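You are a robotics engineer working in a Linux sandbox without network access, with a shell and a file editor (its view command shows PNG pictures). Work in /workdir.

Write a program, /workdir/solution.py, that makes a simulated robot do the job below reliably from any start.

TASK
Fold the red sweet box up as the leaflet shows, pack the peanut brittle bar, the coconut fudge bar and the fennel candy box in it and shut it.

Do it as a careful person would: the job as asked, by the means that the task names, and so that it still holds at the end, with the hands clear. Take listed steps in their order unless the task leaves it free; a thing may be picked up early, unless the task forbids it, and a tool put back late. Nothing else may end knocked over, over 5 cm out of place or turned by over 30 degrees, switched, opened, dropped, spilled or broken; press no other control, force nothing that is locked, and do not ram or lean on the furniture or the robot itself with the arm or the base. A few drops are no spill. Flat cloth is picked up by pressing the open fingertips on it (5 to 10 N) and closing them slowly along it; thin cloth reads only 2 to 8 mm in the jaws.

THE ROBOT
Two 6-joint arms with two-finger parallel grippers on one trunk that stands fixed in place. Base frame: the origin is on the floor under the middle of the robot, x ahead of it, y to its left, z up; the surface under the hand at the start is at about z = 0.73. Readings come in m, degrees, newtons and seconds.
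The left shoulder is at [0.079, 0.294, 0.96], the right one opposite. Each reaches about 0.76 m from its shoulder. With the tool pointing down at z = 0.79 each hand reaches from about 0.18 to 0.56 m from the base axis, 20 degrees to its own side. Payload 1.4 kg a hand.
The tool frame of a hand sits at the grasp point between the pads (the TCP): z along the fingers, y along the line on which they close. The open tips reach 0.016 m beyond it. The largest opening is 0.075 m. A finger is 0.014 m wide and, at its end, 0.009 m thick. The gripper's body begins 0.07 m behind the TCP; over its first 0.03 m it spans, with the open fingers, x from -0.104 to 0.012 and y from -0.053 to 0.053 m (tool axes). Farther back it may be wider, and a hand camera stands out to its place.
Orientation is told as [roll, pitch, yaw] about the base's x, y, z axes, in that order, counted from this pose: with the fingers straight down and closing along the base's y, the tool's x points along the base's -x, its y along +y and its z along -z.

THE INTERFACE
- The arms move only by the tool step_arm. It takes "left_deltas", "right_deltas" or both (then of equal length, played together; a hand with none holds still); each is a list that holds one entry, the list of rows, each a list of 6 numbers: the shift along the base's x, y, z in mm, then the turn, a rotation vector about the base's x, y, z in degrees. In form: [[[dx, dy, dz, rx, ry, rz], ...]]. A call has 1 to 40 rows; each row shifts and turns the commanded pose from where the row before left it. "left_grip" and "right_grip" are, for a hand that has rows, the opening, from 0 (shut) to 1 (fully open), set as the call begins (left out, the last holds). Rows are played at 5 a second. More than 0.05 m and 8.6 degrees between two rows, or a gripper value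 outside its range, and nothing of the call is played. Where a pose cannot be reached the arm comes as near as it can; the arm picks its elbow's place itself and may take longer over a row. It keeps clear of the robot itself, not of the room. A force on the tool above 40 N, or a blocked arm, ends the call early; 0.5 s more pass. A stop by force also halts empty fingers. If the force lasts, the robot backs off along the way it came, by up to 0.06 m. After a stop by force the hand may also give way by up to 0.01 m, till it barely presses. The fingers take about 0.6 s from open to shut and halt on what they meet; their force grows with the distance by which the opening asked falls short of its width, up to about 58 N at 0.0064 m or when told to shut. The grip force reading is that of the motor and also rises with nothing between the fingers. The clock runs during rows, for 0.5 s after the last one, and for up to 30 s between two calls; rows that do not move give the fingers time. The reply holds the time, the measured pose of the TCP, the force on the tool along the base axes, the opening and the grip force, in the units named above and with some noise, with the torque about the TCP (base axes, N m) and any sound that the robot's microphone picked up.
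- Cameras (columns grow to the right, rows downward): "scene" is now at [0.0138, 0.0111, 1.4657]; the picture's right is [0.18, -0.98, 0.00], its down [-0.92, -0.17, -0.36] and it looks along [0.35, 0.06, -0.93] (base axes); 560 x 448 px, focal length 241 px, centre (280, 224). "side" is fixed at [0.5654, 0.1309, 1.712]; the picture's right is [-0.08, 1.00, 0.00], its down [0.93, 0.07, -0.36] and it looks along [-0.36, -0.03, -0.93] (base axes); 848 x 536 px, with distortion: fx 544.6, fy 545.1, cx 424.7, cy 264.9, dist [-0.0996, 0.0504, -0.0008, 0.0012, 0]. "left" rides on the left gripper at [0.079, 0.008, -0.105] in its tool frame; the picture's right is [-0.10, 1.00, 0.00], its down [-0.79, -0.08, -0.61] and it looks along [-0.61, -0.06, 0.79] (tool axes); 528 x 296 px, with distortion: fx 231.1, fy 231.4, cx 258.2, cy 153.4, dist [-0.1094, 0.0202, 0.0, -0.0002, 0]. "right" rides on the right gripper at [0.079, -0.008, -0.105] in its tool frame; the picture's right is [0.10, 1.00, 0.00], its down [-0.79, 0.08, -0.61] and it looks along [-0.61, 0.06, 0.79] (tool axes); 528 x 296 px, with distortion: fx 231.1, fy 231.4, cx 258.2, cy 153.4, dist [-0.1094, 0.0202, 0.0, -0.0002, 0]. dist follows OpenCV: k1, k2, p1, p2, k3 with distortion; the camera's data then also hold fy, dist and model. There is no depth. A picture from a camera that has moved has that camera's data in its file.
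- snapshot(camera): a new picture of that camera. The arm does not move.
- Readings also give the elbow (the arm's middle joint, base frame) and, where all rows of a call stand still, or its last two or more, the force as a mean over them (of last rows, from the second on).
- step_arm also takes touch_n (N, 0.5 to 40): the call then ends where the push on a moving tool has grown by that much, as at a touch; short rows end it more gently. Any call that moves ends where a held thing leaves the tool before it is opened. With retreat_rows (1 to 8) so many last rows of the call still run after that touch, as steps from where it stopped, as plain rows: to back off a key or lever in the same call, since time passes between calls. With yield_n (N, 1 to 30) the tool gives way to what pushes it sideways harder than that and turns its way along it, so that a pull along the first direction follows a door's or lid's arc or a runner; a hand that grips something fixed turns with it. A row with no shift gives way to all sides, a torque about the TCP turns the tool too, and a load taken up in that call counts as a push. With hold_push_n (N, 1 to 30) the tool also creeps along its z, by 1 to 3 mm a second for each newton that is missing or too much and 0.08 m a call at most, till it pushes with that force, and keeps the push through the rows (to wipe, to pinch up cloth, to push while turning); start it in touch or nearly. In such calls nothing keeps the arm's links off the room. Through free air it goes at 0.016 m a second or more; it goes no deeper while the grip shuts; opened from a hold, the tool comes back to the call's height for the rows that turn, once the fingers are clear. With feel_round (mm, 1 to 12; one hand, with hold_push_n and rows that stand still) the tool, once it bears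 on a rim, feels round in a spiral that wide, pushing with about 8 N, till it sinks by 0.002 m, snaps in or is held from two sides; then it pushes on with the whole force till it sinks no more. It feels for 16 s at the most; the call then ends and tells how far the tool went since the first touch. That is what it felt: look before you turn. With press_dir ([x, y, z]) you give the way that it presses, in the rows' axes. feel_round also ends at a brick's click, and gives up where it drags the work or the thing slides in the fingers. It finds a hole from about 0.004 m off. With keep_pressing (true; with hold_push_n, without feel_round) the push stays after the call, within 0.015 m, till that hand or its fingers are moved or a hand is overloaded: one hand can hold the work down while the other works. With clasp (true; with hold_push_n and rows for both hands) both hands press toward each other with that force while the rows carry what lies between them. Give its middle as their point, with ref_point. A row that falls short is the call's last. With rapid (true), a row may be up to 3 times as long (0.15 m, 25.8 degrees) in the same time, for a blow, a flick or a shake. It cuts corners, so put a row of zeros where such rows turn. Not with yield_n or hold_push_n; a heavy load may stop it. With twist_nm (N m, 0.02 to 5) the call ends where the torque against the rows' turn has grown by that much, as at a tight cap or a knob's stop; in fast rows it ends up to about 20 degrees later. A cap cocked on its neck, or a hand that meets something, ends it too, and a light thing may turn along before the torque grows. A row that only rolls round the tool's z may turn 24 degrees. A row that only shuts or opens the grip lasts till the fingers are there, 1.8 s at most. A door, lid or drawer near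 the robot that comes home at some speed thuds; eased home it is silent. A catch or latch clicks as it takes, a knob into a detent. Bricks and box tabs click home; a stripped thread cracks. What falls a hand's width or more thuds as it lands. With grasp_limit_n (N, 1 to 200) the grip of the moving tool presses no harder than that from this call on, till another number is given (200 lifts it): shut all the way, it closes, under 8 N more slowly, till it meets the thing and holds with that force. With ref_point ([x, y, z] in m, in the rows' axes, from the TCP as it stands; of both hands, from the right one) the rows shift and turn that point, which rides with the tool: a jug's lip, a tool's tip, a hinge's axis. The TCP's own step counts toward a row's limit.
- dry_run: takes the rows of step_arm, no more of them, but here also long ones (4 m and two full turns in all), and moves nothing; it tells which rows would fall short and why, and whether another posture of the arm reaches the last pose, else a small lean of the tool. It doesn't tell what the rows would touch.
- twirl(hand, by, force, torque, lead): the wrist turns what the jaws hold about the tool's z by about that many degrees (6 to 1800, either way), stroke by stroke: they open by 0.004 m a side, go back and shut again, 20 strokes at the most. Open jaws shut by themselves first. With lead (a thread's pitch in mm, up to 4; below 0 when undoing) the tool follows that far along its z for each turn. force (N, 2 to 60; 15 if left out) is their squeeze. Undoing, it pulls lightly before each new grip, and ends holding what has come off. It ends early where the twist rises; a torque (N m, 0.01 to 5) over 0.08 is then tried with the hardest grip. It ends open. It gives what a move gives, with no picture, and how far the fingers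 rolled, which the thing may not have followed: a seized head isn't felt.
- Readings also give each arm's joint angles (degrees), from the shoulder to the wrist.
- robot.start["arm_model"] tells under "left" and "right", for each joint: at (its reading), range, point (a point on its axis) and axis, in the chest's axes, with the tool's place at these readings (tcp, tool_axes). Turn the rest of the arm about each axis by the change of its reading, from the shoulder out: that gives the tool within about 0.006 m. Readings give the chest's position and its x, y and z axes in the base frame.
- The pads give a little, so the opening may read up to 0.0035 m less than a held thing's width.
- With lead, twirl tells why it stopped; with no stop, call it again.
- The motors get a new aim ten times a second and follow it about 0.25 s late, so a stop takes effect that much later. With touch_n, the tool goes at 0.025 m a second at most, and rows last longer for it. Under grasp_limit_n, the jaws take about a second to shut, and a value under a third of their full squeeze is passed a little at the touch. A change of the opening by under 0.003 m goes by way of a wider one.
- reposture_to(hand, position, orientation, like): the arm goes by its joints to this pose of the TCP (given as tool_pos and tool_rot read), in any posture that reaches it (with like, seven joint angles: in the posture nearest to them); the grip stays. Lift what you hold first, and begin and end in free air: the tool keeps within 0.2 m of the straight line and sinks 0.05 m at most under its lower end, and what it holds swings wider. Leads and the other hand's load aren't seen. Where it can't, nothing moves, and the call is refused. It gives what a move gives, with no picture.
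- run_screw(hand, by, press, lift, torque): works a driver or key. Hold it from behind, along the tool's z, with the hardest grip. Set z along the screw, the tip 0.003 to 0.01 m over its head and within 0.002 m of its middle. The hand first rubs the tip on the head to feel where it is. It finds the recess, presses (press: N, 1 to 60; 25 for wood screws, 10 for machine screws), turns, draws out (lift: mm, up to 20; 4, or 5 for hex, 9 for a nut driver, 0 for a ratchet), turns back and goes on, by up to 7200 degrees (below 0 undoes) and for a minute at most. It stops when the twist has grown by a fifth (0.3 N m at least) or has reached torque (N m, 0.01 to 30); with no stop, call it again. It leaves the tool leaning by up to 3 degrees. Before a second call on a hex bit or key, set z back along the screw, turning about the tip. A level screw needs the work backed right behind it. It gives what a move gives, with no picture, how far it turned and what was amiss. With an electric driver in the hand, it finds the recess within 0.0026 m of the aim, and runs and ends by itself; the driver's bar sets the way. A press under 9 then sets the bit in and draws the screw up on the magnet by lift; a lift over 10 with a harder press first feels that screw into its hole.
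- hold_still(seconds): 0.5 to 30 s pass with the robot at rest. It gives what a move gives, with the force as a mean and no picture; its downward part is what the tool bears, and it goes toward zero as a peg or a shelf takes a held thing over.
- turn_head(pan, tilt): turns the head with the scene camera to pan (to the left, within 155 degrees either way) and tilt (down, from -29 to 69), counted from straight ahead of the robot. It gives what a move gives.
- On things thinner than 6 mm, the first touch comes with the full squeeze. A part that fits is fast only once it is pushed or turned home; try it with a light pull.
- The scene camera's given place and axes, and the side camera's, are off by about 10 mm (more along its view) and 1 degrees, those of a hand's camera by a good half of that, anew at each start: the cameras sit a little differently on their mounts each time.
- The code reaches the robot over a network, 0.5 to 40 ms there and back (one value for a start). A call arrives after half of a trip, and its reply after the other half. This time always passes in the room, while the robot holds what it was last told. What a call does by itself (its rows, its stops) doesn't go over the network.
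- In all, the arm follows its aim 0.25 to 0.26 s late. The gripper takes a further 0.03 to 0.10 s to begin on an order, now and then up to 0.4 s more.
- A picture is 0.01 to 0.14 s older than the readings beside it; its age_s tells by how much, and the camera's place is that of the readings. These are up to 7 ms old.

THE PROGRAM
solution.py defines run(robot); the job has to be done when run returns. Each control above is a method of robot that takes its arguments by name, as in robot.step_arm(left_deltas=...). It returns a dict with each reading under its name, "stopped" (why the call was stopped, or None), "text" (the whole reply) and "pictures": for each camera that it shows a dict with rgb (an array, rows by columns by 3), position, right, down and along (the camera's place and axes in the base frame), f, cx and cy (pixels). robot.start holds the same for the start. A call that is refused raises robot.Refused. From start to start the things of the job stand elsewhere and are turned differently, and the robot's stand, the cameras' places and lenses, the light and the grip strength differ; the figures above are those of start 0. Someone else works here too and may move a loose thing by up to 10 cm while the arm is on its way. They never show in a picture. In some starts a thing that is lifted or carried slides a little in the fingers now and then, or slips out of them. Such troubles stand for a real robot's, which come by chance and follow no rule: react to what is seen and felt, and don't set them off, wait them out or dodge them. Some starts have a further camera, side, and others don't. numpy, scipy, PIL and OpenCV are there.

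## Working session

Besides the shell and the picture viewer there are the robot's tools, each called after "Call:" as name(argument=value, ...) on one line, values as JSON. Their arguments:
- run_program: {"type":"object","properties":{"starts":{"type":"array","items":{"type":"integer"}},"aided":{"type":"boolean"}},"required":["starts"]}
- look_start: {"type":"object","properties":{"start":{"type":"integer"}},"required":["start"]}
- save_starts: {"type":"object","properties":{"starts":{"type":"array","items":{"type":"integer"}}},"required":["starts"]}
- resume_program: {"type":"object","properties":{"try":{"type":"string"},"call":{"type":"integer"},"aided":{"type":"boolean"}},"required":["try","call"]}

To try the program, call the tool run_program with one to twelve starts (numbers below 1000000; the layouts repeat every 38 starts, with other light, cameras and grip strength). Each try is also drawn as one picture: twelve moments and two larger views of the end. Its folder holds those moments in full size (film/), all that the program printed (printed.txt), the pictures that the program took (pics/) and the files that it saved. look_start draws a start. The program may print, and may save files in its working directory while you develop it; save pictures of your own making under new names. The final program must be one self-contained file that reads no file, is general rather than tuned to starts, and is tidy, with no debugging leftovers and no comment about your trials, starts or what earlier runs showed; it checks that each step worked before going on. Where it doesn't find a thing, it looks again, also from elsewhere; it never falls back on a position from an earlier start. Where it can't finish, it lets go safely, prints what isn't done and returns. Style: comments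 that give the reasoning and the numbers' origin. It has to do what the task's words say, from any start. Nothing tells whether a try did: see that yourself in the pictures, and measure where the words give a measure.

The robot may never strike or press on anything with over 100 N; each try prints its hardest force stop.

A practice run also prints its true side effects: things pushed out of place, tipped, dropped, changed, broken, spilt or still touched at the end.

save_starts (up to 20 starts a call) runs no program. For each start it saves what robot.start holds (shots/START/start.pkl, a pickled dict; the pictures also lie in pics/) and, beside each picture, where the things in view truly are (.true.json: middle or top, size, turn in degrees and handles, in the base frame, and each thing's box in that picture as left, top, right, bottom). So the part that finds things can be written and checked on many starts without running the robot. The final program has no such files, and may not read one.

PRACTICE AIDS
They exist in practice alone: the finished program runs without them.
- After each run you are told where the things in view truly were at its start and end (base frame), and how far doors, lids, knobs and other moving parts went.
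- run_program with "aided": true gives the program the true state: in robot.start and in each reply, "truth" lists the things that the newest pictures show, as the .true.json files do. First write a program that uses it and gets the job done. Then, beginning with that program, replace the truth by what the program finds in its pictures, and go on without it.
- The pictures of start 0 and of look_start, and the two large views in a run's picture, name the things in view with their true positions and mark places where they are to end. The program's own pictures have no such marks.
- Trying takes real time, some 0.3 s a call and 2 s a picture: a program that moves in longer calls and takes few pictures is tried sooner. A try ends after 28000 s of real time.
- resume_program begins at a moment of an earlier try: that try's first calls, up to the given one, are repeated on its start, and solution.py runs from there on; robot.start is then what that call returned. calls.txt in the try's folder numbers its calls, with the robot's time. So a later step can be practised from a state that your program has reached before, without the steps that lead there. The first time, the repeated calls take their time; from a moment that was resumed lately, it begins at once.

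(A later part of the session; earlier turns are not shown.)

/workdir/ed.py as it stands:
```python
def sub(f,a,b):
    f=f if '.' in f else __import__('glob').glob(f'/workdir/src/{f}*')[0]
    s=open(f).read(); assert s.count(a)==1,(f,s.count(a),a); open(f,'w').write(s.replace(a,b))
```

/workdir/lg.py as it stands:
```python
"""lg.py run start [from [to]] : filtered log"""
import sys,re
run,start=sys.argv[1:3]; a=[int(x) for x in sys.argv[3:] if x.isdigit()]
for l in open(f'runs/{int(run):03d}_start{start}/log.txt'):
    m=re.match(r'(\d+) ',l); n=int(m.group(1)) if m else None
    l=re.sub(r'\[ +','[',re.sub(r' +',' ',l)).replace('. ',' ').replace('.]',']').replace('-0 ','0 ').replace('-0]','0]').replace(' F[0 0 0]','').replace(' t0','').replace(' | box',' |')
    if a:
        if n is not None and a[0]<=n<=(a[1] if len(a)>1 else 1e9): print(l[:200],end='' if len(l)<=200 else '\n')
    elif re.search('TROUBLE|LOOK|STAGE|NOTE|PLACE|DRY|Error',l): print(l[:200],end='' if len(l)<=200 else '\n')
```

Call:
run_program(starts=[3,6,14,5,9], aided=true)

```text
start 3: the program ran to its end; ended at 1534 s after 867 calls; force stops 0; side effects: sweet box front is still touched; picture: runs/091_start3/film.png
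truly, at the start (base frame, m): red sweet box middle [0.414, -0.085, 0.731], turned -94.0 degrees; peanut brittle bar middle [0.222, 0.152, 0.738], turned 72.0 degrees; red sweet box inside top [0.418, -0.085, 0.733], turned -94.0 degrees; coconut fudge bar middle [0.377, 0.342, 0.738], turned -89.0 degrees; fennel candy box middle [0.375, 0.215, 0.739], turned -135.0 degrees; red sweet box front wall middle [0.323, -0.079, 0.731], turned to 0.0 degrees (shut 90.0, open 0.0); red sweet box right front ear middle [0.316, -0.195, 0.731], turned to -0.0 degrees (shut 90.0, open 0.0); red sweet box left front ear middle [0.332, 0.037, 0.731], turned to -0.0 degrees (shut 90.0, open 0.0); red sweet box right outer wall middle [0.405, -0.211, 0.731], turned to -0.0 degrees (shut 90.0, open 0.0); red sweet box left outer wall middle [0.422, 0.041, 0.731], turned to -0.0 degrees (shut 90.0, open 0.0); red sweet box right wall top middle [0.403, -0.246, 0.731], turned to 0.0 degrees (shut 90.0, open 0.0); red sweet box back wall middle [0.505, -0.091, 0.731], turned to -0.0 degrees (shut 90.0, open 0.0); red sweet box left wall top middle [0.425, 0.077, 0.731], turned to 0.0 degrees (shut 90.0, open 0.0); red sweet box right inner wall middle [0.4, -0.282, 0.731], turned to 0.0 degrees (shut 90.0, open 0.0); red sweet box right back ear middle [0.496, -0.207, 0.731], turned to 0.0 degrees (shut 90.0, open 0.0); red sweet box left back ear middle [0.512, 0.025, 0.731], turned to 0.0 degrees (shut 90.0, open 0.0)
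truly, at the end (base frame, m): red sweet box middle [0.362, -0.05, 0.731], turned -95.0 degrees; peanut brittle bar middle [0.358, -0.058, 0.741], turned -93.0 degrees; red sweet box inside top [0.366, -0.05, 0.733], turned -95.0 degrees; coconut fudge bar middle [0.356, -0.05, 0.757], turned 85.0 degrees; fennel candy box middle [0.357, -0.05, 0.775], turned 85.0 degrees; red sweet box right front ear middle [0.322, -0.137, 0.762], turned to 89.5 degrees (shut 90.0, open 0.0); red sweet box front wall middle [0.303, -0.045, 0.764], turned to 90.9 degrees (shut 90.0, open 0.0); red sweet box right wall top middle [0.354, -0.14, 0.797], turned to 80.6 degrees (shut 90.0, open 0.0); red sweet box right inner wall middle [0.355, -0.136, 0.766], turned to 98.6 degrees (shut 90.0, open 0.0); red sweet box right outer wall middle [0.354, -0.143, 0.764], turned to 89.6 degrees (shut 90.0, open 0.0); red sweet box right back ear middle [0.39, -0.142, 0.765], turned to 89.5 degrees (shut 90.0, open 0.0); red sweet box right lid wing middle [0.402, -0.13, 0.856], turned to 101.6 degrees (shut 90.0, open 0.0); red sweet box back wall middle [0.423, -0.055, 0.764], turned to 85.2 degrees (shut 90.0, open 0.0); red sweet box tuck flap middle [0.441, -0.056, 0.939], turned to 1.1 degrees (shut 90.0, open 0.0); red sweet box left front ear middle [0.337, 0.043, 0.762], turned to 89.5 degrees (shut 90.0, open 0.0); red sweet box lid middle [0.432, -0.055, 0.853], turned to -1.3 degrees (shut 90.0, open 0.0)
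truly, parts that move: red sweet box front wall turns from 90 (shut) to 0 (open) degrees: 0 at the start, 0 to 152.6 on the way, 90.9 at the end; red sweet box right front ear turns from 90 (shut) to 0 (open) degrees: -0 at the start, -44.9 to 151.7 on the way, 89.5 at the end; red sweet box left front ear turns from 90 (shut) to 0 (open) degrees: -0 at the start, -44.9 to 149.3 on the way, 89.5 at the end; red sweet box right outer wall turns from 90 (shut) to 0 (open) degrees: -0 at the start, -0.4 to 90.4 on the way, 89.6 at the end; red sweet box left outer wall turns from 90 (shut) to 0 (open) degrees: -0 at the start, -0.1 to 90.5 on the way, 89.7 at the end; red sweet box right wall top turns from 90 (shut) to 0 (open) degrees: 0 at the start, -1.1 to 93.3 on the way, 80.6 at the end; red sweet box back wall turns from 90 (shut) to 0 (open) degrees: -0 at the start, -0.1 to 145.6 on the way, 85.2 at the end; red sweet box left wall top turns from 90 (shut) to 0 (open) degrees: 0 at the start, -1.2 to 102.4 on the way, 79.1 at the end
survey():1 front():6 back():3 ear(1,back):1 ear(1,front):1 ear(-1,back):1 ear(-1,front):1 side(-1):6 side(1):4 pack(peanutbri:1 pack(coconutfu:1 pack(fennelcan:1 wing(1):1 wing(-1):1 troubles 0
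EXC 867 Enough('clock') if D.clock>D.until: raise Enough('clock')
calls 867 clock 1534 real 2823 cpu 123

start 6: the program ran to its end; ended at 611 s after 358 calls; force stops 0; side effects: none; picture: runs/091_start6/film.png
truly, at the start (base frame, m): red sweet box middle [0.402, -0.125, 0.731], turned -92.0 degrees; peanut brittle bar middle [0.309, 0.16, 0.738], turned -101.0 degrees; red sweet box inside top [0.406, -0.125, 0.733], turned -92.0 degrees; coconut fudge bar middle [0.414, 0.204, 0.738], turned -159.0 degrees; fennel candy box middle [0.538, 0.208, 0.739], turned 126.0 degrees; red sweet box front wall middle [0.311, -0.121, 0.731], turned to 0.0 degrees (shut 90.0, open 0.0); red sweet box left inner wall middle [0.41, 0.072, 0.731], turned to 0.0 degrees (shut 90.0, open 0.0); red sweet box right front ear middle [0.308, -0.237, 0.731], turned to -0.0 degrees (shut 90.0, open 0.0); red sweet box left wall top middle [0.408, 0.037, 0.731], turned to 0.0 degrees (shut 90.0, open 0.0); red sweet box left front ear middle [0.316, -0.005, 0.731], turned to -0.0 degrees (shut 90.0, open 0.0); red sweet box left outer wall middle [0.407, 0.001, 0.731], turned to -0.0 degrees (shut 90.0, open 0.0); red sweet box right outer wall middle [0.398, -0.251, 0.731], turned to -0.0 degrees (shut 90.0, open 0.0); red sweet box right wall top middle [0.396, -0.286, 0.731], turned to 0.0 degrees (shut 90.0, open 0.0); red sweet box back wall middle [0.494, -0.128, 0.731], turned to -0.0 degrees (shut 90.0, open 0.0); red sweet box right inner wall middle [0.395, -0.322, 0.731], turned to 0.0 degrees (shut 90.0, open 0.0); red sweet box right back ear middle [0.488, -0.244, 0.731], turned to 0.0 degrees (shut 90.0, open 0.0)
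truly, at the end (base frame, m): red sweet box middle [0.421, -0.311, 0.739], turned -49.0 degrees; peanut brittle bar middle [0.351, 0.314, 0.738], turned -94.0 degrees; red sweet box inside top [0.424, -0.308, 0.74], turned -49.0 degrees; coconut fudge bar middle [0.474, 0.319, 0.738], turned -179.0 degrees; fennel candy box middle [0.538, 0.208, 0.739], turned 126.0 degrees; red sweet box left front ear middle [0.305, -0.258, 0.777], turned to 3.1 degrees (shut 90.0, open 0.0); red sweet box front wall middle [0.38, -0.346, 0.778], turned to 91.3 degrees (shut 90.0, open 0.0); red sweet box left outer wall middle [0.339, -0.216, 0.739], turned to 0.7 degrees (shut 90.0, open 0.0); red sweet box left wall top middle [0.315, -0.189, 0.74], turned to 1.6 degrees (shut 90.0, open 0.0); red sweet box left inner wall middle [0.292, -0.162, 0.741], turned to -0.2 degrees (shut 90.0, open 0.0); red sweet box left back ear middle [0.401, -0.175, 0.759], turned to -4.4 degrees (shut 90.0, open 0.0); red sweet box back wall middle [0.476, -0.263, 0.761], turned to 70.4 degrees (shut 90.0, open 0.0); pointed lamp finial middle [0.365, -0.485, 0.762], turned -90.0 degrees; red sweet box right front ear middle [0.447, -0.439, 0.778], turned to -23.1 degrees (shut 90.0, open 0.0); red sweet box left lid wing middle [0.438, -0.156, 0.842], turned to 0.3 degrees (shut 90.0, open 0.0); red sweet box lid middle [0.507, -0.237, 0.841], turned to -0.2 degrees (shut 90.0, open 0.0)
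truly, parts that move: red sweet box front wall turns from 90 (shut) to 0 (open) degrees: 0 at the start, 0 to 153.3 on the way, 91.3 at the end; red sweet box left inner wall turns from 90 (shut) to 0 (open) degrees: 0 at the start, -2 to 3.9 on the way, -0.2 at the end; red sweet box right front ear turns from 90 (shut) to 0 (open) degrees: -0 at the start, -47.3 to 0.1 on the way, -23.1 at the end; red sweet box left wall top turns from 90 (shut) to 0 (open) degrees: 0 at the start, -0.9 to 14.4 on the way, 1.6 at the end; red sweet box left front ear turns from 90 (shut) to 0 (open) degrees: -0 at the start, -47.3 to 19.4 on the way, 3.1 at the end; red sweet box left outer wall turns from 90 (shut) to 0 (open) degrees: -0 at the start, -1.9 to 2.7 on the way, 0.7 at the end; red sweet box right outer wall turns from 90 (shut) to 0 (open) degrees: -0 at the start, -0 to 9.2 on the way, 0.9 at the end; red sweet box right wall top turns from 90 (shut) to 0 (open) degrees: 0 at the start, -0.1 to 0.4 on the way, 0.4 at the end
survey():1 front():6 back():3 troubles 4
EXC 358 Enough('troubles') if D.troubles>D.most: raise Enough('troubles')
calls 358 clock 610 real 939 cpu 55

start 14: the program ran to its end; ended at 484 s after 279 calls; force stops 0; side effects: none; picture: runs/091_start14/film.png
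truly, at the start (base frame, m): red sweet box middle [0.41, -0.115, 0.731], turned -84.0 degrees; peanut brittle bar middle [0.358, 0.211, 0.738], turned 171.0 degrees; red sweet box inside top [0.414, -0.115, 0.733], turned -84.0 degrees; coconut fudge bar middle [0.449, 0.366, 0.738], turned 180.0 degrees; fennel candy box middle [0.485, 0.216, 0.739], turned 179.0 degrees; red sweet box left front ear middle [0.308, -0.009, 0.731], turned to -0.0 degrees (shut 90.0, open 0.0); red sweet box front wall middle [0.319, -0.125, 0.731], turned to 0.0 degrees (shut 90.0, open 0.0); red sweet box left outer wall middle [0.397, 0.01, 0.731], turned to -0.0 degrees (shut 90.0, open 0.0); red sweet box left wall top middle [0.393, 0.046, 0.731], turned to 0.0 degrees (shut 90.0, open 0.0); red sweet box right front ear middle [0.333, -0.24, 0.731], turned to -0.0 degrees (shut 90.0, open 0.0); red sweet box left inner wall middle [0.39, 0.081, 0.731], turned to 0.0 degrees (shut 90.0, open 0.0); red sweet box left back ear middle [0.488, 0.01, 0.731], turned to 0.0 degrees (shut 90.0, open 0.0); red sweet box right outer wall middle [0.423, -0.24, 0.731], turned to -0.0 degrees (shut 90.0, open 0.0); red sweet box back wall middle [0.501, -0.106, 0.731], turned to -0.0 degrees (shut 90.0, open 0.0); red sweet box right wall top middle [0.427, -0.276, 0.731], turned to 0.0 degrees (shut 90.0, open 0.0); red sweet box right back ear middle [0.512, -0.221, 0.731], turned to 0.0 degrees (shut 90.0, open 0.0)
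truly, at the end (base frame, m): red sweet box middle [0.43, -0.224, 0.734], turned -129.0 degrees; peanut brittle bar middle [0.358, 0.211, 0.738], turned 171.0 degrees; red sweet box inside top [0.433, -0.227, 0.735], turned -129.0 degrees; coconut fudge bar middle [0.449, 0.366, 0.738], turned 180.0 degrees; fennel candy box middle [0.485, 0.216, 0.739], turned 179.0 degrees; red sweet box right front ear middle [0.305, -0.271, 0.767], turned to -9.8 degrees (shut 90.0, open 0.0); red sweet box front wall middle [0.382, -0.184, 0.768], turned to 80.2 degrees (shut 90.0, open 0.0); red sweet box right outer wall middle [0.351, -0.322, 0.734], turned to 0.0 degrees (shut 90.0, open 0.0); red sweet box right wall top middle [0.328, -0.349, 0.734], turned to 0.0 degrees (shut 90.0, open 0.0); red sweet box right inner wall middle [0.305, -0.377, 0.734], turned to -0.0 degrees (shut 90.0, open 0.0); red sweet box right back ear middle [0.425, -0.369, 0.744], turned to 6.1 degrees (shut 90.0, open 0.0); red sweet box left front ear middle [0.451, -0.092, 0.767], turned to -10.0 degrees (shut 90.0, open 0.0); red sweet box back wall middle [0.5, -0.281, 0.742], turned to 21.4 degrees (shut 90.0, open 0.0); red sweet box left outer wall middle [0.51, -0.127, 0.734], turned to 0.0 degrees (shut 90.0, open 0.0); red sweet box left wall top middle [0.533, -0.099, 0.734], turned to -0.0 degrees (shut 90.0, open 0.0); pointed lamp finial middle [0.365, -0.485, 0.762], turned -90.0 degrees
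truly, parts that move: red sweet box left front ear turns from 90 (shut) to 0 (open) degrees: -0 at the start, -28.3 to -0 on the way, -10 at the end; red sweet box front wall turns from 90 (shut) to 0 (open) degrees: 0 at the start, 0 to 148.6 on the way, 80.2 at the end; red sweet box left outer wall turns from 90 (shut) to 0 (open) degrees: -0 at the start, -0.1 to 0.3 on the way, 0 at the end; red sweet box left wall top turns from 90 (shut) to 0 (open) degrees: 0 at the start, 0 to 0 on the way, -0 at the end; red sweet box right front ear turns from 90 (shut) to 0 (open) degrees: -0 at the start, -28.3 to -0 on the way, -9.8 at the end; red sweet box left inner wall turns from 90 (shut) to 0 (open) degrees: 0 at the start, 0 to 0 on the way, -0 at the end; red sweet box left back ear turns from 90 (shut) to 0 (open) degrees: 0 at the start, 0 to 0.3 on the way, 0.2 at the end; red sweet box right outer wall turns from 90 (shut) to 0 (open) degrees: -0 at the start, -0 to 0.7 on the way, 0 at the end
survey():1 front():5 troubles 4
EXC 279 Enough('troubles') if D.troubles>D.most: raise Enough('troubles')
calls 279 clock 484 real 754 cpu 47

start 5: the program ran to its end; ended at 1185 s after 688 calls; force stops 0; side effects: sweet box front is still touched; picture: runs/091_start5/film.png
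truly, at the start (base frame, m): red sweet box middle [0.512, -0.105, 0.731], turned 142.0 degrees; peanut brittle bar middle [0.492, 0.216, 0.738], turned -2.0 degrees; red sweet box inside top [0.51, -0.108, 0.733], turned 142.0 degrees; coconut fudge bar middle [0.337, 0.238, 0.738], turned -100.0 degrees; fennel candy box middle [0.318, 0.126, 0.739], turned 65.0 degrees; red sweet box right back ear middle [0.365, -0.104, 0.731], turned to 0.0 degrees (shut 90.0, open 0.0); red sweet box right lid wing middle [0.316, -0.182, 0.731], turned to 0.0 degrees (shut 90.0, open 0.0); red sweet box right wall top middle [0.385, -0.005, 0.731], turned to 0.0 degrees (shut 90.0, open 0.0); red sweet box right inner wall middle [0.357, 0.017, 0.731], turned to 0.0 degrees (shut 90.0, open 0.0); red sweet box right outer wall middle [0.413, -0.027, 0.731], turned to -0.0 degrees (shut 90.0, open 0.0); red sweet box back wall middle [0.455, -0.177, 0.731], turned to -0.0 degrees (shut 90.0, open 0.0); red sweet box lid middle [0.4, -0.248, 0.731], turned to -0.0 degrees (shut 90.0, open 0.0); red sweet box right front ear middle [0.477, 0.038, 0.731], turned to -0.0 degrees (shut 90.0, open 0.0); red sweet box tuck flap middle [0.347, -0.315, 0.731], turned to -0.0 degrees (shut 90.0, open 0.0); red sweet box front wall middle [0.569, -0.033, 0.731], turned to 0.0 degrees (shut 90.0, open 0.0); red sweet box left lid wing middle [0.483, -0.314, 0.731], turned to 0.0 degrees (shut 90.0, open 0.0)
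truly, at the end (base frame, m): red sweet box middle [0.411, 0.072, 0.731], turned -109.0 degrees; peanut brittle bar middle [0.4, 0.44, 0.738], turned -60.0 degrees; red sweet box inside top [0.415, 0.071, 0.733], turned -109.0 degrees; coconut fudge bar middle [0.291, 0.37, 0.738], turned 30.0 degrees; fennel candy box middle [0.482, 0.424, 0.739], turned 90.0 degrees; red sweet box right front ear middle [0.348, -0.003, 0.764], turned to 86.0 degrees (shut 90.0, open 0.0); red sweet box front wall middle [0.354, 0.092, 0.764], turned to 86.2 degrees (shut 90.0, open 0.0); red sweet box right outer wall middle [0.37, -0.047, 0.732], turned to 0.6 degrees (shut 90.0, open 0.0); red sweet box tuck flap middle [0.505, 0.04, 0.936], turned to 0.1 degrees (shut 90.0, open 0.0); red sweet box right back ear middle [0.419, -0.025, 0.767], turned to 89.7 degrees (shut 90.0, open 0.0); red sweet box right wall top middle [0.359, -0.081, 0.732], turned to 0.0 degrees (shut 90.0, open 0.0); red sweet box back wall middle [0.473, 0.051, 0.764], turned to 79.5 degrees (shut 90.0, open 0.0); red sweet box left lid wing middle [0.524, 0.146, 0.852], turned to -1.3 degrees (shut 90.0, open 0.0); red sweet box lid middle [0.489, 0.046, 0.852], turned to -0.8 degrees (shut 90.0, open 0.0); red sweet box left front ear middle [0.408, 0.17, 0.764], turned to 86.9 degrees (shut 90.0, open 0.0); red sweet box right inner wall middle [0.347, -0.114, 0.733], turned to -0.0 degrees (shut 90.0, open 0.0)
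truly, parts that move: red sweet box right back ear turns from 90 (shut) to 0 (open) degrees: 0 at the start, -19.6 to 156 on the way, 89.7 at the end; red sweet box right lid wing turns from 90 (shut) to 0 (open) degrees: 0 at the start, 0 to 0.4 on the way, 0.2 at the end; red sweet box right wall top turns from 90 (shut) to 0 (open) degrees: 0 at the start, -0.1 to 0.1 on the way, 0 at the end; red sweet box right inner wall turns from 90 (shut) to 0 (open) degrees: 0 at the start, 0 to 0.1 on the way, -0 at the end; red sweet box right outer wall turns from 90 (shut) to 0 (open) degrees: -0 at the start, -0 to 6.3 on the way, 0.6 at the end; red sweet box back wall turns from 90 (shut) to 0 (open) degrees: -0 at the start, -0.1 to 144.7 on the way, 79.5 at the end; red sweet box lid turns from 90 (shut) to 0 (open) degrees: -0 at the start, -1.6 to 1.1 on the way, -0.8 at the end; red sweet box right front ear turns from 90 (shut) to 0 (open) degrees: -0 at the start, -45.2 to 149.6 on the way, 86 at the end
survey():1 front():6 back():3 ear(1,back):1 ear(1,front):1 ear(-1,back):1 ear(-1,front):1 troubles 0
EXC 688 Enough('tries fold_side(-1)') if n[0]>D.tries.get(name.split('(')[0],3): raise Enough('tries '+name)
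calls 688 clock 1185 real 2197 cpu 97

start 9: the program ran to its end; ended at 400 s after 253 calls; force stops 0; side effects: none; picture: runs/091_start9/film.png
truly, at the start (base frame, m): red sweet box middle [0.312, -0.024, 0.731], turned -103.0 degrees; peanut brittle bar middle [0.349, 0.37, 0.738], turned -179.0 degrees; red sweet box inside top [0.316, -0.025, 0.733], turned -103.0 degrees; coconut fudge bar middle [0.375, 0.249, 0.738], turned 128.0 degrees; fennel candy box middle [0.477, 0.155, 0.739], turned 179.0 degrees; red sweet box front wall middle [0.223, -0.004, 0.731], turned to 0.0 degrees (shut 90.0, open 0.0); red sweet box left front ear middle [0.251, 0.109, 0.731], turned to -0.0 degrees (shut 90.0, open 0.0); red sweet box left outer wall middle [0.341, 0.099, 0.731], turned to -0.0 degrees (shut 90.0, open 0.0); red sweet box right front ear middle [0.198, -0.117, 0.731], turned to -0.0 degrees (shut 90.0, open 0.0); red sweet box back wall middle [0.401, -0.045, 0.731], turned to -0.0 degrees (shut 90.0, open 0.0); red sweet box right outer wall middle [0.284, -0.147, 0.731], turned to -0.0 degrees (shut 90.0, open 0.0); red sweet box left inner wall middle [0.357, 0.168, 0.731], turned to 0.0 degrees (shut 90.0, open 0.0); red sweet box left wall top middle [0.349, 0.134, 0.731], turned to 0.0 degrees (shut 90.0, open 0.0); red sweet box left back ear middle [0.426, 0.069, 0.731], turned to 0.0 degrees (shut 90.0, open 0.0); red sweet box right wall top middle [0.276, -0.182, 0.731], turned to 0.0 degrees (shut 90.0, open 0.0); red sweet box right back ear middle [0.374, -0.158, 0.731], turned to 0.0 degrees (shut 90.0, open 0.0)
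truly, at the end (base frame, m): red sweet box middle [0.419, -0.081, 0.732], turned -146.0 degrees; peanut brittle bar middle [0.349, 0.37, 0.738], turned -179.0 degrees; red sweet box inside top [0.422, -0.084, 0.733], turned -146.0 degrees; coconut fudge bar middle [0.462, 0.296, 0.738], turned 90.0 degrees; fennel candy box middle [0.405, 0.477, 0.739], turned 150.0 degrees; red sweet box front wall middle [0.386, -0.032, 0.764], turned to 89.6 degrees (shut 90.0, open 0.0); red sweet box right front ear middle [0.286, -0.087, 0.763], turned to -24.6 degrees (shut 90.0, open 0.0); red sweet box right outer wall middle [0.315, -0.151, 0.732], turned to 0.6 degrees (shut 90.0, open 0.0); red sweet box right wall top middle [0.286, -0.172, 0.732], turned to 0.0 degrees (shut 90.0, open 0.0); red sweet box left front ear middle [0.474, 0.042, 0.763], turned to -24.6 degrees (shut 90.0, open 0.0); red sweet box right inner wall middle [0.256, -0.191, 0.733], turned to 0.0 degrees (shut 90.0, open 0.0); red sweet box right back ear middle [0.374, -0.22, 0.732], turned to 0.6 degrees (shut 90.0, open 0.0); red sweet box back wall middle [0.471, -0.156, 0.731], turned to -0.0 degrees (shut 90.0, open 0.0); red sweet box left outer wall middle [0.524, -0.01, 0.732], turned to 0.3 degrees (shut 90.0, open 0.0); red sweet box left wall top middle [0.553, 0.011, 0.732], turned to 0.0 degrees (shut 90.0, open 0.0); red sweet box left back ear middle [0.566, -0.09, 0.732], turned to 0.1 degrees (shut 90.0, open 0.0)
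truly, parts that move: red sweet box front wall turns from 90 (shut) to 0 (open) degrees: 0 at the start, 0 to 153.9 on the way, 89.6 at the end; red sweet box left front ear turns from 90 (shut) to 0 (open) degrees: -0 at the start, -49.5 to 0.1 on the way, -24.6 at the end; red sweet box left outer wall turns from 90 (shut) to 0 (open) degrees: -0 at the start, -0 to 0.5 on the way, 0.3 at the end; red sweet box right front ear turns from 90 (shut) to 0 (open) degrees: -0 at the start, -49.5 to -0 on the way, -24.6 at the end; red sweet box back wall turns from 90 (shut) to 0 (open) degrees: -0 at the start, -0.1 to 4.5 on the way, -0 at the end; red sweet box right outer wall turns from 90 (shut) to 0 (open) degrees: -0 at the start, -0 to 0.6 on the way, 0.6 at the end; red sweet box left inner wall turns from 90 (shut) to 0 (open) degrees: 0 at the start, 0 to 0 on the way, -0 at the end; red sweet box left wall top turns from 90 (shut) to 0 (open) degrees: 0 at the start, 0 to 0 on the way, 0 at the end
survey():1 front():7 troubles 4
EXC 253 Enough('troubles') if D.troubles>D.most: raise Enough('troubles')
calls 253 clock 400 real 570 cpu 45
```

```bash
cd /workdir; python3 lg.py 91 3 | cut -c1-150
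```

```text
0 0s STAGE survey()
82 126s STAGE fold_front()
96 161s LOOK none [399.9 -114.8 -18.1] err [27.5 -6.3 -11.7] {} WRONG
108 190s LOOK 442/476 s4 cpu0.1 [447.9 -140.8 -39.7] err [0.4 -0.4 0.1] {} 
126 219s LOOK 479/505 s3 cpu0.1 [439.9 -137.8 -39.1] err [-0.9 -0.7 -0.1] {} 
138 246s LOOK 429/472 s4 cpu0.2 [438.9 -140.8 -43.1] err [-0.2 -0.4 0.5] {} 
156 278s LOOK 440/467 s1 cpu0.1 [437.9 -139.8 -42.8] err [-0.4 -0.5 0.1] {} 
162 289s PLACE [420 -140 -60] ['right'] [12]
174 323s LOOK 420/500 s16 cpu0.1 [418.9 -135.8 -60.1] err [-0.7 -0.5 0.2] {'front ear': 19} WRONG
174 323s STAGE fold_back()
174 323s PLACE [360 -120 -30] ['right', 'left'] [6]
189 348s LOOK 411/476 s6 cpu0.2 [361.9 -121.7 -30.6] err [-1.1 -1.3 0.4] {'left front ear': 12} WRONG
203 369s LOOK 394/442 s1 cpu0.2 [360.9 -119.7 -30.3] err [-1.5 -0.9 0.3] {} 
221 402s LOOK 378/408 s5 cpu0.1 [357.9 -118.7 -30.6] err [-0.4 0.3 0 ] {} 
221 402s PLACE [358.4 -118.6 -30.6] ['right', 'left'] [6.2]
240 434s LOOK 378/395 s2 cpu0.1 [357.9 -118.7 -30.1] err [-0.8 0.2 -0.3] {} 
240 434s PLACE [358.5 -118.2 -30.3] ['right', 'left'] [7]
253 463s PLACE [360 -120 12] ['right'] [12]
265 496s LOOK 374/400 s10 cpu0.1 [358.9 -117.7 12.9] err [-1.4 0.9 0.6] {} 
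265 496s STAGE fold_ear(1,back)
265 496s PLACE [345 -120 6] ['right', 'left'] [12]
280 520s LOOK 355/388 s3 cpu0.2 [347.9 -119.7 6.9] err [-0.6 0.2 0 ] {} 
297 550s LOOK 352/421 s8 cpu0.1 [346.9 -119.7 5.9] err [-1.1 -0.5 0.4] {} 
297 550s STAGE fold_ear(1,front)
297 550s PLACE [346.3 -118.7 6.4] ['right', 'left'] [12]
315 583s LOOK 374/392 s2 cpu0.1 [346.9 -118.7 5.9] err [-1.2 -0.6 0.6] {} 
315 583s STAGE fold_ear(-1,back)
315 583s PLACE [346.2 -117.6 6.6] ['left', 'right'] [10.5]
332 609s LOOK 406/469 s6 cpu0.2 [344.9 -119.7 6.9] err [-0.4 0.5 -0.2] {'lid': 4} 
349 644s LOOK 390/431 s2 cpu0.2 [343.9 -119.7 6.9] err [0.7 0.3 -0.4] {} 
349 644s STAGE fold_ear(-1,front)
349 644s PLACE [360 -120 0] ['left', 'right'] [12]
357 656s LOOK 398/503 s5 cpu0.2 [350.9 -119.7 -0.1] err [1.4 -0.7 0 ] {'back': -4, 'left wing': 5} 
375 690s LOOK 389/435 s2 cpu0.1 [350.9 -119.7 -0.1] err [-0.3 0.1 -0.4] {} 
375 690s STAGE fold_side(-1)
375 690s PLACE [375 -120 -6] ['left', 'right'] [12]
414 747s LOOK 442/492 s4 cpu0.2 [354.9 -118.7 -0.1] err [-2.1 -0.1 -0.1] {} 
431 773s LOOK 438/522 s3 cpu0.2 [369.9 -120.8 -6.1] err [0.6 0.4 0.1] {'left front ear': -4} 
445 801s LOOK 414/484 s2 cpu0.1 [367.9 -120.8 -6.1] err [1.1 -0.2 0 ] {} 
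463 834s LOOK 370/417 s2 cpu0.2 [367.9 -120.8 -6.1] err [1.3 1 0 ] {} 
463 834s PLACE [368.8 -122.2 -6.1] ['left', 'right'] [10.9]
491 901s LOOK 363/410 s1 cpu0.2 [368.9 -120.8 -6.1] err [0.3 1.1 -0.3] {'left inner': 10} WRONG
491 901s PLACE [368.9 -120.8 -6.1] ['left', 'right'] [12]
506 926s LOOK 278/433 s16 cpu0.2 [368.9 -120.8 -6.1] err [0.3 1.1 -0.1] {'lid': 9, 'wing': -10, 'left wing': -8} WRONG
506 926s PLACE [368.9 -120.8 -6.1] ['left', 'right'] [12]
515 948s NOTE stopped in row 3 (left hand): the held thing left the tool; the commanded pose is now the measured one {'stopped in row 3 (left hand)': 
519 953s NOTE stopped in row 3 (left hand): the held thing left the tool; the commanded pose is now the measured one {'stopped in row 3 (left hand)': 
537 985s LOOK none [367.9 -123.8 -6.1] err [-3.1 0.7 0 ] {'back': -8, 'left outer': 38, 'left top': 9, 'left inner': 67} WRONG
537 985s PLACE [367.9 -123.8 -6.1] ['left', 'right'] [12]
552 1015s LOOK 314/383 s2 cpu0.2 [367.9 -123.8 -6.1] err [1.5 -0.2 -0.2] {} 
552 1015s PLACE [367.5 -125.2 -6.2] ['left', 'right'] [12]
567 1047s NOTE {'heard': 'click, click'}
576 1060s LOOK 304/362 s2 cpu0.2 [366.9 -125.8 -6.1] err [0.8 0.7 -0.3] {'left front ear': -5, 'left inner': 7} 
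576 1060s STAGE fold_side(1)
576 1060s PLACE [405 -100 -6] ['right', 'left'] [12]
588 1079s LOOK 452/509 s3 cpu0.2 [405.9 -95.8 -6.1] err [0.7 1 0.1] {'left top': 6} 
602 1099s LOOK 387/457 s2 cpu0.2 [406.9 -94.8 -5.1] err [0.5 0.2 -0.1] {'left front ear': -5, 'left inner': 7} 
620 1127s LOOK 382/441 s2 cpu0.2 [406.9 -94.8 -5.1] err [-0.1 0.6 -0.1] {'left front ear': -5, 'left inner': 7} 
620 1127s PLACE [407.6 -94.7 -5.1] ['right', 'left'] [12]
648 1190s LOOK 351/447 s3 cpu0.2 [406.9 -94.8 -5.1] err [-0.1 0 0.3] {'left front ear': -5, 'left inner': 7} 
648 1190s PLACE [407 -94.7 -4.7] ['right', 'left'] [12]
663 1212s LOOK 312/415 s2 cpu0.2 [406.9 -94.8 -5.1] err [0.5 0.5 0.1] {'left front ear': -5, 'left inner': 7} 
663 1212s PLACE [407.4 -95.3 -5 ] ['right', 'left'] [10.1]
673 1228s NOTE stopped in row 3 (right hand): the held thing left the tool; the commanded pose is now the measured one {'stopped in row 3 (right hand)
677 1234s NOTE stopped in row 3 (right hand): the held thing left the tool; the commanded pose is now the measured one {'stopped in row 3 (right hand)
683 1242s NOTE {'heard': 'click, click'}
692 1254s LOOK 348/423 s1 cpu0.2 [408.9 -91.8 -5.1] err [-0.4 1.5 0.2] {'front ear': -5, 'left front ear': -5, 'left inner': 7} 
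692 1254s STAGE pack(peanutbrittlebar)
692 1254s PLACE [375 -60 -6] ['left'] [12]
704 1272s LOOK 431/528 s3 cpu0.1 [375 -64.8 -7.1] err [2.4 -0.9 0.3] {'left front ear': -5, 'left inner': 8} 
727 1315s LOOK 380/545 s3 cpu0.2 [372 -65.8 -7.1] err [2 -0.6 -0.1] {'left front ear': -5, 'left inner': 8} 
727 1315s STAGE pack(coconutfudgebar)
727 1315s PLACE [371.1 -67.6 -7.1] ['left'] [6.3]
750 1355s LOOK 378/465 s1 cpu0.2 [372 -65.8 -7.1] err [2.9 0.4 0.1] {'left front ear': -6, 'left inner': 8} 
750 1355s STAGE pack(fennelcandybox)
750 1355s PLACE [345 -60 -6] ['left'] [12]
765 1376s LOOK 383/507 s1 cpu0.2 [350 -55.7 -5.1] err [1.8 -0.4 0.1] {'top': 5, 'left front ear': -6, 'left inner': 8} 
787 1417s LOOK 447/558 s1 cpu0.2 [350 -55.7 -5.1] err [1.3 1.5 0 ] {'front ear': -5, 'inner': 7, 'left front ear': -6, 'left inner': 8} 
787 1417s STAGE fold_wing(1)
787 1417s PLACE [351.4 -57.2 -5 ] ['right', 'left'] [12]
799 1436s LOOK 356/431 s1 cpu0.1 [350 -53.7 -5.1] err [-0.7 1.5 0.3] {'front ear': -5, 'left front ear': -6, 'left inner': 8} 
824 1471s LOOK 324/439 s1 cpu0.2 [350 -50.7 -4.1] err [-1 1.6 -0.3] {'front ear': -5, 'left front ear': -6, 'left inner': 8} 
824 1471s STAGE fold_wing(-1)
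824 1471s PLACE [351.7 -49.8 -4.3] ['left', 'right'] [12]
841 1496s LOOK 288/343 s1 cpu0.1 [349 -50.7 -5.1] err [0.9 -0.5 0.4] {'front ear': -5, 'inner': 7} 
867 1534s LOOK 320/397 s2 cpu0.1 [349 -52.7 -5.1] err [0.5 1.2 0.3] {'front ear': -6, 'inner': 7, 'left front ear': -6} 
867 1534s STAGE fold_flap()
```

```bash
cd /workdir; for s in 6 14 9; do echo == $s; python3 lg.py 91 $s | sed -n '6,$p' | cut -c1-190; done
```

```text
== 6
129 203s TROUBLE Trouble('the jaws missed the card') ['counted:129', 'fold_front:1786', 'scoop:1729', 'shut_jaws:1735']
140 218s LOOK 461/496 s17 cpu0.1 [409.7 -76.3 -46 ] err [0.8 -0.2 -0.2] {} 
158 251s LOOK 434/471 s2 cpu0.1 [409.7 -76.3 -46 ] err [1 -0.6 -0.2] {} 
164 266s PLACE [420 -80 -54] ['right'] [12]
176 297s LOOK 367/427 s1 cpu0.2 [421.7 -77.3 -54 ] err [1.2 -0.4 -0.2] {'front ear': 21, 'left front ear': 23} WRONG
176 297s STAGE fold_back()
176 297s PLACE [360 -100 -30] ['right', 'left'] [5.5]
191 319s LOOK 454/518 s1 cpu0.1 [361.7 -100.3 -30.6] err [0.3 0.1 0.3] {} 
205 346s LOOK 443/467 s3 cpu0.2 [362.7 -100.3 -30.3] err [0.9 -0.1 0.2] {} 
223 378s LOOK 455/482 s2 cpu0.2 [361.7 -100.3 -30.5] err [0.4 0 0.1] {} 
223 378s PLACE [361.5 -100.6 -30.4] ['right', 'left'] [5.1]
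242 409s LOOK 408/438 s1 cpu0.1 [361.7 -100.3 -30.5] err [-0.3 -0.4 0 ] {} 
242 409s PLACE [360 -100 -30] ['right', 'left'] [5.5]
255 437s PLACE [360 -100 12] ['right'] [12]
267 470s LOOK 479/512 s13 cpu0.1 [361.7 -97.3 11 ] err [1.4 0.4 -0.3] {} 
267 470s STAGE fold_ear(1,back)
267 470s PLACE [360 -80 6] ['right', 'left'] [12]
309 526s LOOK none [405.7 -91.3 12.1] err [-2 -43.9 -1.4] {'back': 12, 'left back ear': -5, 'left outer': 4, 'left inner': 4} WRONG
324 554s LOOK none [378.6 -209.3 13.9] err [-129.9 13.1 -7.9] {'back': -8, 'left front ear': -25, 'left inner': -8} WRONG
324 554s TROUBLE Blocked('the right arm cannot reach') ['counted:129', 'fold_ear:1827', 'approach:662', 'travel:612']
337 572s LOOK none [366.6 -207.3 16.3] err [5.3 11 -2.4] {'left inner': 5} WRONG
337 572s PLACE [360 -80 6] ['right', 'left'] [12]
343 586s TROUBLE Trouble('the jaws missed the front wall') ['counted:129', 'fold_ear:1825', 'arrange:1411', 'bring:1401', 'hold:1381']
354 600s LOOK none [372.5 -320.3 38 ] err [-92.6 65 -21.7] {} WRONG
354 600s PLACE [360 -80 6] ['right', 'left'] [12]
358 610s TROUBLE Trouble('the jaws missed the front wall') ['counted:129', 'fold_ear:1825', 'arrange:1411', 'bring:1401', 'hold:1381']
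== 14
137 226s LOOK 392/424 s1 cpu0.1 [440.8 -184 -32.5] err [-0.7 0.1 -0.1] {} 
143 240s PLACE [435 -140 -60] ['right'] [12]
155 273s LOOK 448/523 s7 cpu0.2 [428.9 -138 -60.6] err [-1 -0.1 0.1] {'front ear': 10} WRONG
155 273s STAGE fold_back()
155 273s PLACE [360 -120 -30] ['right', 'left'] [3]
170 303s LOOK 430/493 s2 cpu0.1 [361.9 -124.8 -30.4] err [0.2 -0.4 0 ] {} 
184 325s LOOK 350/396 s4 cpu0.1 [360.9 -123.8 -30.4] err [-1.2 -1.7 0.5] {} 
202 357s LOOK 334/361 s2 cpu0.2 [360.9 -123.8 -30.2] err [-0.3 -0.9 -0.1] {} 
202 357s PLACE [360 -120 -30] ['right', 'left'] [3]
221 397s LOOK 359/388 s4 cpu0.1 [360.9 -123.8 -30.4] err [-1 -0.1 0.3] {} 
221 397s PLACE [360 -120 -30] ['right', 'left'] [3]
224 406s NOTE {'the right forearm leant on something, up to 6 N': ''}
225 407s NOTE {'the right forearm leant on something, up to 13 N': ''}
226 408s NOTE {'the right forearm leant on something, up to 15 N': ''}
227 410s NOTE {'the right forearm leant on something, up to 14 N': ''}
227 410s TROUBLE Trouble('the jaws missed the card') ['counted:129', 'fold_back:1804', 'scoop:1729', 'shut_jaws:1735']
228 411s NOTE {'the right forearm leant on something, up to 14 N': ''}
229 412s NOTE {'the right forearm leant on something, up to 14 N': ''}
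230 413s NOTE {'the right forearm leant on something, up to 13 N': ''}
243 429s LOOK none [375.9 -128.8 -37.6] err [4.1 -15.2 7.5] {'front': 5} WRONG
243 429s PLACE [360 -120 -30] ['right', 'left'] [3]
247 438s TROUBLE Trouble('the jaws missed the front wall') ['counted:129', 'fold_back:1798', 'arrange:1411', 'bring:1401', 'hold:1381']
258 449s LOOK none [395.7 -193.9 -41 ] err [-36.1 -57.6 3.4] {'front': 14} WRONG
258 449s PLACE [360 -120 -30] ['right', 'left'] [3.1]
262 456s TROUBLE Trouble('the jaws missed the front wall') ['counted:129', 'fold_back:1798', 'arrange:1411', 'bring:1401', 'hold:1381']
273 470s LOOK none [401.7 -223.9 -41 ] err [-18.8 -24.2 0 ] {'front': -9} WRONG
273 470s PLACE [360 -120 -30] ['right', 'left'] [3.1]
279 484s TROUBLE Trouble('the jaws missed the front wall') ['counted:129', 'fold_back:1798', 'arrange:1411', 'bring:1401', 'hold:1381']
== 9
163 236s LOOK 388/433 s3 cpu0.1 [345.1 -35.1 -29.9] err [0.1 -0.7 0.4] {} 
175 254s LOOK 421/454 s3 cpu0.2 [422.2 -85 -39.8] err [0 1.4 -0.3] {} 
192 284s LOOK 390/433 s3 cpu0.2 [421.2 -84 -39.9] err [0.1 0.1 0.2] {} 
210 314s LOOK 400/430 s1 cpu0.1 [421.2 -85 -39.9] err [0.1 1 0 ] {} 
216 328s PLACE [435 -80 -66] ['right'] [12]
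228 362s LOOK 419/550 s2 cpu0.1 [433.2 -80 -65.8] err [0.7 -0.4 0.2] {'front ear': 24, 'left front ear': 21} WRONG
228 362s STAGE fold_back()
228 362s PLACE [360 -60 -24] ['right', 'left'] [2.5]
234 376s TROUBLE Trouble('neither hand can carry the box') ['counted:129', 'fold_back:1798', 'arrange:1411', 'bring:1400']
245 392s LOOK 471/515 s1 cpu0.2 [414.2 -79 -55.9] err [-0.5 0.2 0.2] {} 
245 392s PLACE [360 -60 -24] ['right', 'left'] [2.5]
245 392s TROUBLE Trouble('neither hand can carry the box') ['counted:129', 'fold_back:1798', 'arrange:1411', 'bring:1400']
253 400s LOOK 495/558 s3 cpu0.1 [414.2 -79 -55.9] err [-0.5 0.6 0.2] {} 
253 400s PLACE [360 -60 -24] ['right', 'left'] [2.5]
253 400s TROUBLE Trouble('neither hand can carry the box') ['counted:129', 'fold_back:1798', 'arrange:1411', 'bring:1400']
```

```bash
cd /workdir; python3 lg.py 91 6 243 358 | cut -c1-170
```

```text
243 411s arrange:1414 l [48 -60 45] err[-2 -1 -1][0 0 1] F[0 0 -8] w2.3 |[0.3 0.4 0 ]
246 421s travel:628 r [143 125 57] err[-1 1 0][0 0 0] w49.2 |[0.3 0.4 0 ]
247 423s scoop:1727 r [128 93 27] err[1 -1 0][-1 0 0] w49.2 |[0.3 0.4 0 ]
248 424s scoop:1728 r [127 90 28] err[0 4 -1][1 0 0] w17.7 back=26 backear=12 |[0.3 0.4 0 ]
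249 425s shut_jaws:1733 r [127 88 31] err[0 1 2][0 0 0] w1.7 back=44 lid=0 backear=1 |[-0.2 1.3 0.2]
250 428s bend:1741 r [127 60 42] err[0 1 1][-1 0 -1] F[0 0 -5] w1.7 |[0.3 0.4 0.2]
251 429s retreat:654 l [50 -59 45] err[0 0 -1][0 0 0] w2.3 |[0.3 0.4 0.2]
252 430s retreat:655 l [50 -60 45] err[1 -1 -1][0 0 0] w26.3 |[0.3 0.4 0.2]
253 432s retreat:659 l [84 -59 97] err[0 0 1][0 0 0] w26.3 back=89 |[0.3 0.4 0.2]
255 437s travel:628 l [343 -286 217] err[0 -1 2][0 0 0] w26.3 |[0.3 0.4 0.4]
255 437s PLACE [360 -100 12] ['right'] [12]
256 440s carry:1364 r [67 106 40] err[12 -22 -1][-6 -2 0] F[0 0 -5] w1.7 back=83 backear=-15 |[-13.8 -17.1 26.4]
257 443s bend:1741 r [115 16 33] err[-12 -9 8][-3 8 1] F[0 0 -5] w3.0 back=142 backear=-10 outer=5 |[-12.6 -17.1 1 ] t5
259 459s bend:1741 r [127 60 42] err[0 -1 0][0 0 0] w1.5 back=87 backear=-1 outer=1 Lbackear=-21 |[-2.3 2.2 -1 ] t2
260 460s release:1745 r [127 61 42] err[0 1 0][0 0 0] w23.4 back=85 |[-2.3 2.2 -1 ] t2
261 461s release:1746 r [148 64 91] err[2 2 2][0 0 0] w23.4 |[-2.3 2.2 -1 ] t2
263 466s travel:628 r [-31 -16 195] err[1 1 2][0 0 0] w74.8 Lbackear=-9 Louter=3 |[-2.3 2.2 -1 ] t2
266 470s travel:628 r [-57 -132 184] err[0 1 3][0 0 0] w74.8 |[-2.3 2.2 -1 ] t2
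267 470s LOOK 479/512 s13 cpu0.1 [361.7 -97.3 11 ] err [1.4 0.4 -0.3] {} 
267 470s STAGE fold_ear(1,back)
267 470s TRY fold_ear(1,back) 1
267 470s PLACE [360 -80 6] ['right', 'left'] [12]
269 476s travel:628 r [221 -119 214] err[-3 -3 -1][-1 0 0] w74.8 |[-1.4 -0.4 0.3] t2
271 477s travel:628 l [292 10 122] err[3 -1 -2][0 0 0] w74.8 |[-1.4 -0.4 0.3] t2
274 482s travel:628 l [270 -16 73] err[0 1 0][0 0 0] w74.8 |[-1.4 -0.4 0.3] t2
276 483s transfer:1556 l [270 -18 27] err[0 -1 -1][0 0 0] w64.1 |[-1.4 -0.4 0.3] t2
277 484s transfer:1557 l [273 -17 4] err[3 0 2][0 0 0] w63.7 Louter=0 |[-1 1.5 0.3] t15
278 487s transfer:1558 l [269 -13 5] err[-1 4 2][1 0 0] w42.4 |[1.3 3.1 1.2] t15
279 488s transfer:1559 l [270 -17 47] err[0 0 0][0 0 1] w42.5 Lbackear=-6 |[1.8 16.3 1.4] t41
281 490s travel:628 l [416 55 53] err[1 0 1][0 0 0] w42.5 Lbackear=-2 Louter=-2 |[0.9 43.9 1.4] t72
282 491s transfer:1566 l [414 56 16] err[-1 0 -1][0 0 0] w42.5 |[0.9 43.9 1.4] t72
283 492s transfer:1567 l [416 54 5] err[0 -2 2][0 0 0] w42.5 |[0.9 43.9 1.4] t72
284 494s transfer:1576 l [416 54 1] err[1 -2 -1][0 0 0] w60.3 |[0.9 43.9 1.4] t72
285 495s transfer:1577 l [414 57 74] err[-1 1 2][0 0 0] w60.4 |[0.9 43.9 1.4] t72
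287 498s travel:628 l [273 75 177] err[1 -2 0][0 0 0] w75.1 |[0.9 43.9 1.4] t72
290 504s travel:628 l [295 90 69] err[3 -4 -4][-1 -1 0] w75.1 |[0.9 43.9 1.4] t72
292 505s transfer:1556 l [293 94 26] err[1 0 -1][0 0 0] w66.1 |[0.9 43.9 1.4] t72
293 506s transfer:1557 l [292 93 0] err[0 -1 -2][0 0 0] w66.1 |[0.9 43.9 1.4] t72
294 508s transfer:1558 l [293 92 1] err[1 -2 -1][0 0 0] w43.5 |[0.9 43.9 1.4] t72
295 509s transfer:1559 l [292 95 45] err[0 1 -2][0 0 0] w43.5 |[0.9 43.9 1.4] t72
297 512s travel:628 l [395 173 50] err[2 0 -3][0 -1 0] w43.5 |[0.9 43.9 1.4] t72
298 512s transfer:1566 l [394 172 14] err[1 -1 -4][0 0 0] w43.5 |[0.9 43.9 1.4] t72
299 514s transfer:1567 l [394 173 1] err[1 0 -2][0 0 0] w43.5 |[0.9 43.9 1.3] t72
300 515s transfer:1576 l [393 172 1] err[-1 -1 -2][0 0 0] w62.3 |[0.9 43.9 1.4] t72
301 516s transfer:1577 l [393 174 73] err[0 0 0][0 0 0] w62.3 |[0.9 43.9 1.4] t72
303 519s travel:628 l [444 8 216] err[-1 -2 1][0 0 0] w62.3 |[0.9 43.9 1.3] t72
305 523s travel:628 r [19 -24 245] err[0 1 0][0 0 0] w74.8 back=72 |[0.9 43.9 1.4] t72
308 526s travel:628 r [-26 -16 173] err[0 -1 0][0 0 0] w74.8 |[0.9 43.9 1.4] t72
309 526s LOOK none [405.7 -91.3 12.1] err [-2 -43.9 -1.4] {'back': 12, 'left back ear': -5, 'left outer': 4, 'left inner': 4} WRONG
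311 531s travel:628 r [218 -166 217] err[-1 -1 2][0 0 0] w74.8 |[0 0 -0.2] t72
313 535s travel:628 l [86 -57 102] err[1 1 -4][0 0 0] w34.6 |[62.6 0.8 10.7] t68
314 538s hold:1378 l [40 -52 58] err[-10 7 12][1 2 0] w34.1 front=92 back=68 Lfrontear=12 Louter=0 Ltop=4 Linner=4 |[115.8 -8.6 8.5] t53
315 539s hold:1379 l [27 -30 77] err[-23 28 31][6 6 -2] w2.6 back=83 Lfrontear=2 Lbackear=0 Louter=2 Ltop=14 Linner=-2 |[122.8 14.5 15.8] t83
316 540s hold:1382 l [25 -33 76] err[-25 26 31][5 7 -2] F[0 0 -5] w2.6 |[122.8 14.5 15.8] t83
317 543s carry:1364 l [45 -62 77] err[-32 34 31][8 8 -1] F[0 0 -5] w2.3 back=80 Louter=0 Ltop=7 |[109.9 -50.3 1.8] t80
318 544s arrange:1414 l [21 -23 77] err[-29 36 31][9 7 -1] F[0 0 -8] w2.3 |[129.6 6.1 7.9] t80
320 550s travel:628 r [98 -3 265] err[-1 -1 3][0 1 0] w74.8 |[130.5 5 7.9] t80
323 554s travel:628 r [152 -55 141] err[-1 -4 -3][-2 0 0] w74.8 |[130.5 5 7.9] t80
324 554s LOOK none [378.6 -209.3 13.9] err [-129.9 13.1 -7.9] {'back': -8, 'left front ear': -25, 'left inner': -8} WRONG
324 554s PRINT trouble: the right arm cannot reach
324 554s TROUBLE Blocked('the right arm cannot reach') ['counted:129', 'fold_ear:1827', 'approach:662', 'travel:612']
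326 556s retreat:654 l [157 -8 77] err[-31 30 32][8 8 -1] w2.3 |[-0.7 -2.9 0.7] t81
327 557s retreat:655 l [185 -39 43] err[-2 0 -2][0 0 0] w26.7 back=77 Louter=-2 Ltop=1 |[-2.4 -13.8 4.2] t77
328 559s retreat:659 l [223 -34 96] err[0 0 0][0 0 0] w26.6 Linner=0 |[-2.7 -14.8 4.1] t77
331 564s travel:628 l [556 47 220] err[1 1 5][0 0 0] w26.6 Louter=1 |[-4.8 -11.2 2.4] t77
333 569s travel:628 r [51 -27 294] err[0 1 3][0 0 0] w74.8 |[-4.8 -11.2 2.4] t77
336 572s travel:628 r [-64 0 180] err[2 -1 -2][-1 -1 0] w74.8 |[-4.8 -11.2 2.4] t77
337 572s LOOK none [366.6 -207.3 16.3] err [5.3 11 -2.4] {'left inner': 5} WRONG
337 572s TRY fold_ear(1,back) 2
337 572s PLACE [360 -80 6] ['right', 'left'] [12]
339 579s travel:628 r [106 -109 218] err[0 1 3][0 0 0] w74.8 |[0 0 0] t77
341 583s travel:628 l [86 -55 106] err[1 2 0][0 0 0] w34.1 |[57.6 -34.6 16.5] t76
342 585s hold:1378 l [50 -58 46] err[0 0 1][0 1 0] w34.1 front=98 back=75 Lfrontear=19 Louter=-1 |[99.2 -31.2 21.1] t75
343 586s hold:1379 l [48 -58 46] err[-2 0 1][0 0 0] w0.3 front=93 Lfrontear=2 |[110.1 -26.1 21.7] t75
343 586s PRINT trouble: the jaws missed the front wall
343 586s TROUBLE Trouble('the jaws missed the front wall') ['counted:129', 'fold_ear:1825', 'arrange:1411', 'bring:1401', 'hold:1381']
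345 588s retreat:654 l [48 -58 46] err[-2 -1 1][0 0 1] w0.3 |[110.1 -26.1 21.7] t75
346 589s retreat:655 l [51 -59 44] err[1 -1 -1][0 0 0] w25.9 |[110.1 -26.1 21.7] t75
347 591s retreat:659 l [84 -57 97] err[-1 0 1][0 0 0] w25.9 |[110.1 -26.1 21.7] t75
350 596s travel:628 l [147 15 201] err[0 1 1][0 0 0] w75.3 |[110.1 -26.1 21.7] t75
353 600s travel:628 l [90 57 217] err[1 1 0][0 0 0] w75.3 |[110.1 -26.1 21.7] t75
354 600s LOOK none [372.5 -320.3 38 ] err [-92.6 65 -21.7] {} WRONG
354 600s TRY fold_ear(1,back) 3
354 600s PLACE [360 -80 6] ['right', 'left'] [12]
356 607s travel:628 l [82 -58 117] err[-3 -2 11][0 1 0] w34.3 front=95 back=71 Lfrontear=4 Lbackear=-2 |[9 -9.6 4.9] t57
357 609s hold:1378 l [49 -60 49] err[-1 -3 4][0 1 0] w34.3 front=92 Lbackear=-4 Louter=1 |[14.3 34.5 2.9] t7
358 610s hold:1379 l [49 -59 49] err[-1 -2 3][0 0 0] w0.0 |[14.3 34.5 2.9] t7
358 610s PRINT trouble: the jaws missed the front wall
358 610s TROUBLE Trouble('the jaws missed the front wall') ['counted:129', 'fold_ear:1825', 'arrange:1411', 'bring:1401', 'hold:1381']
358 610s Traceback (most recent call last):
```

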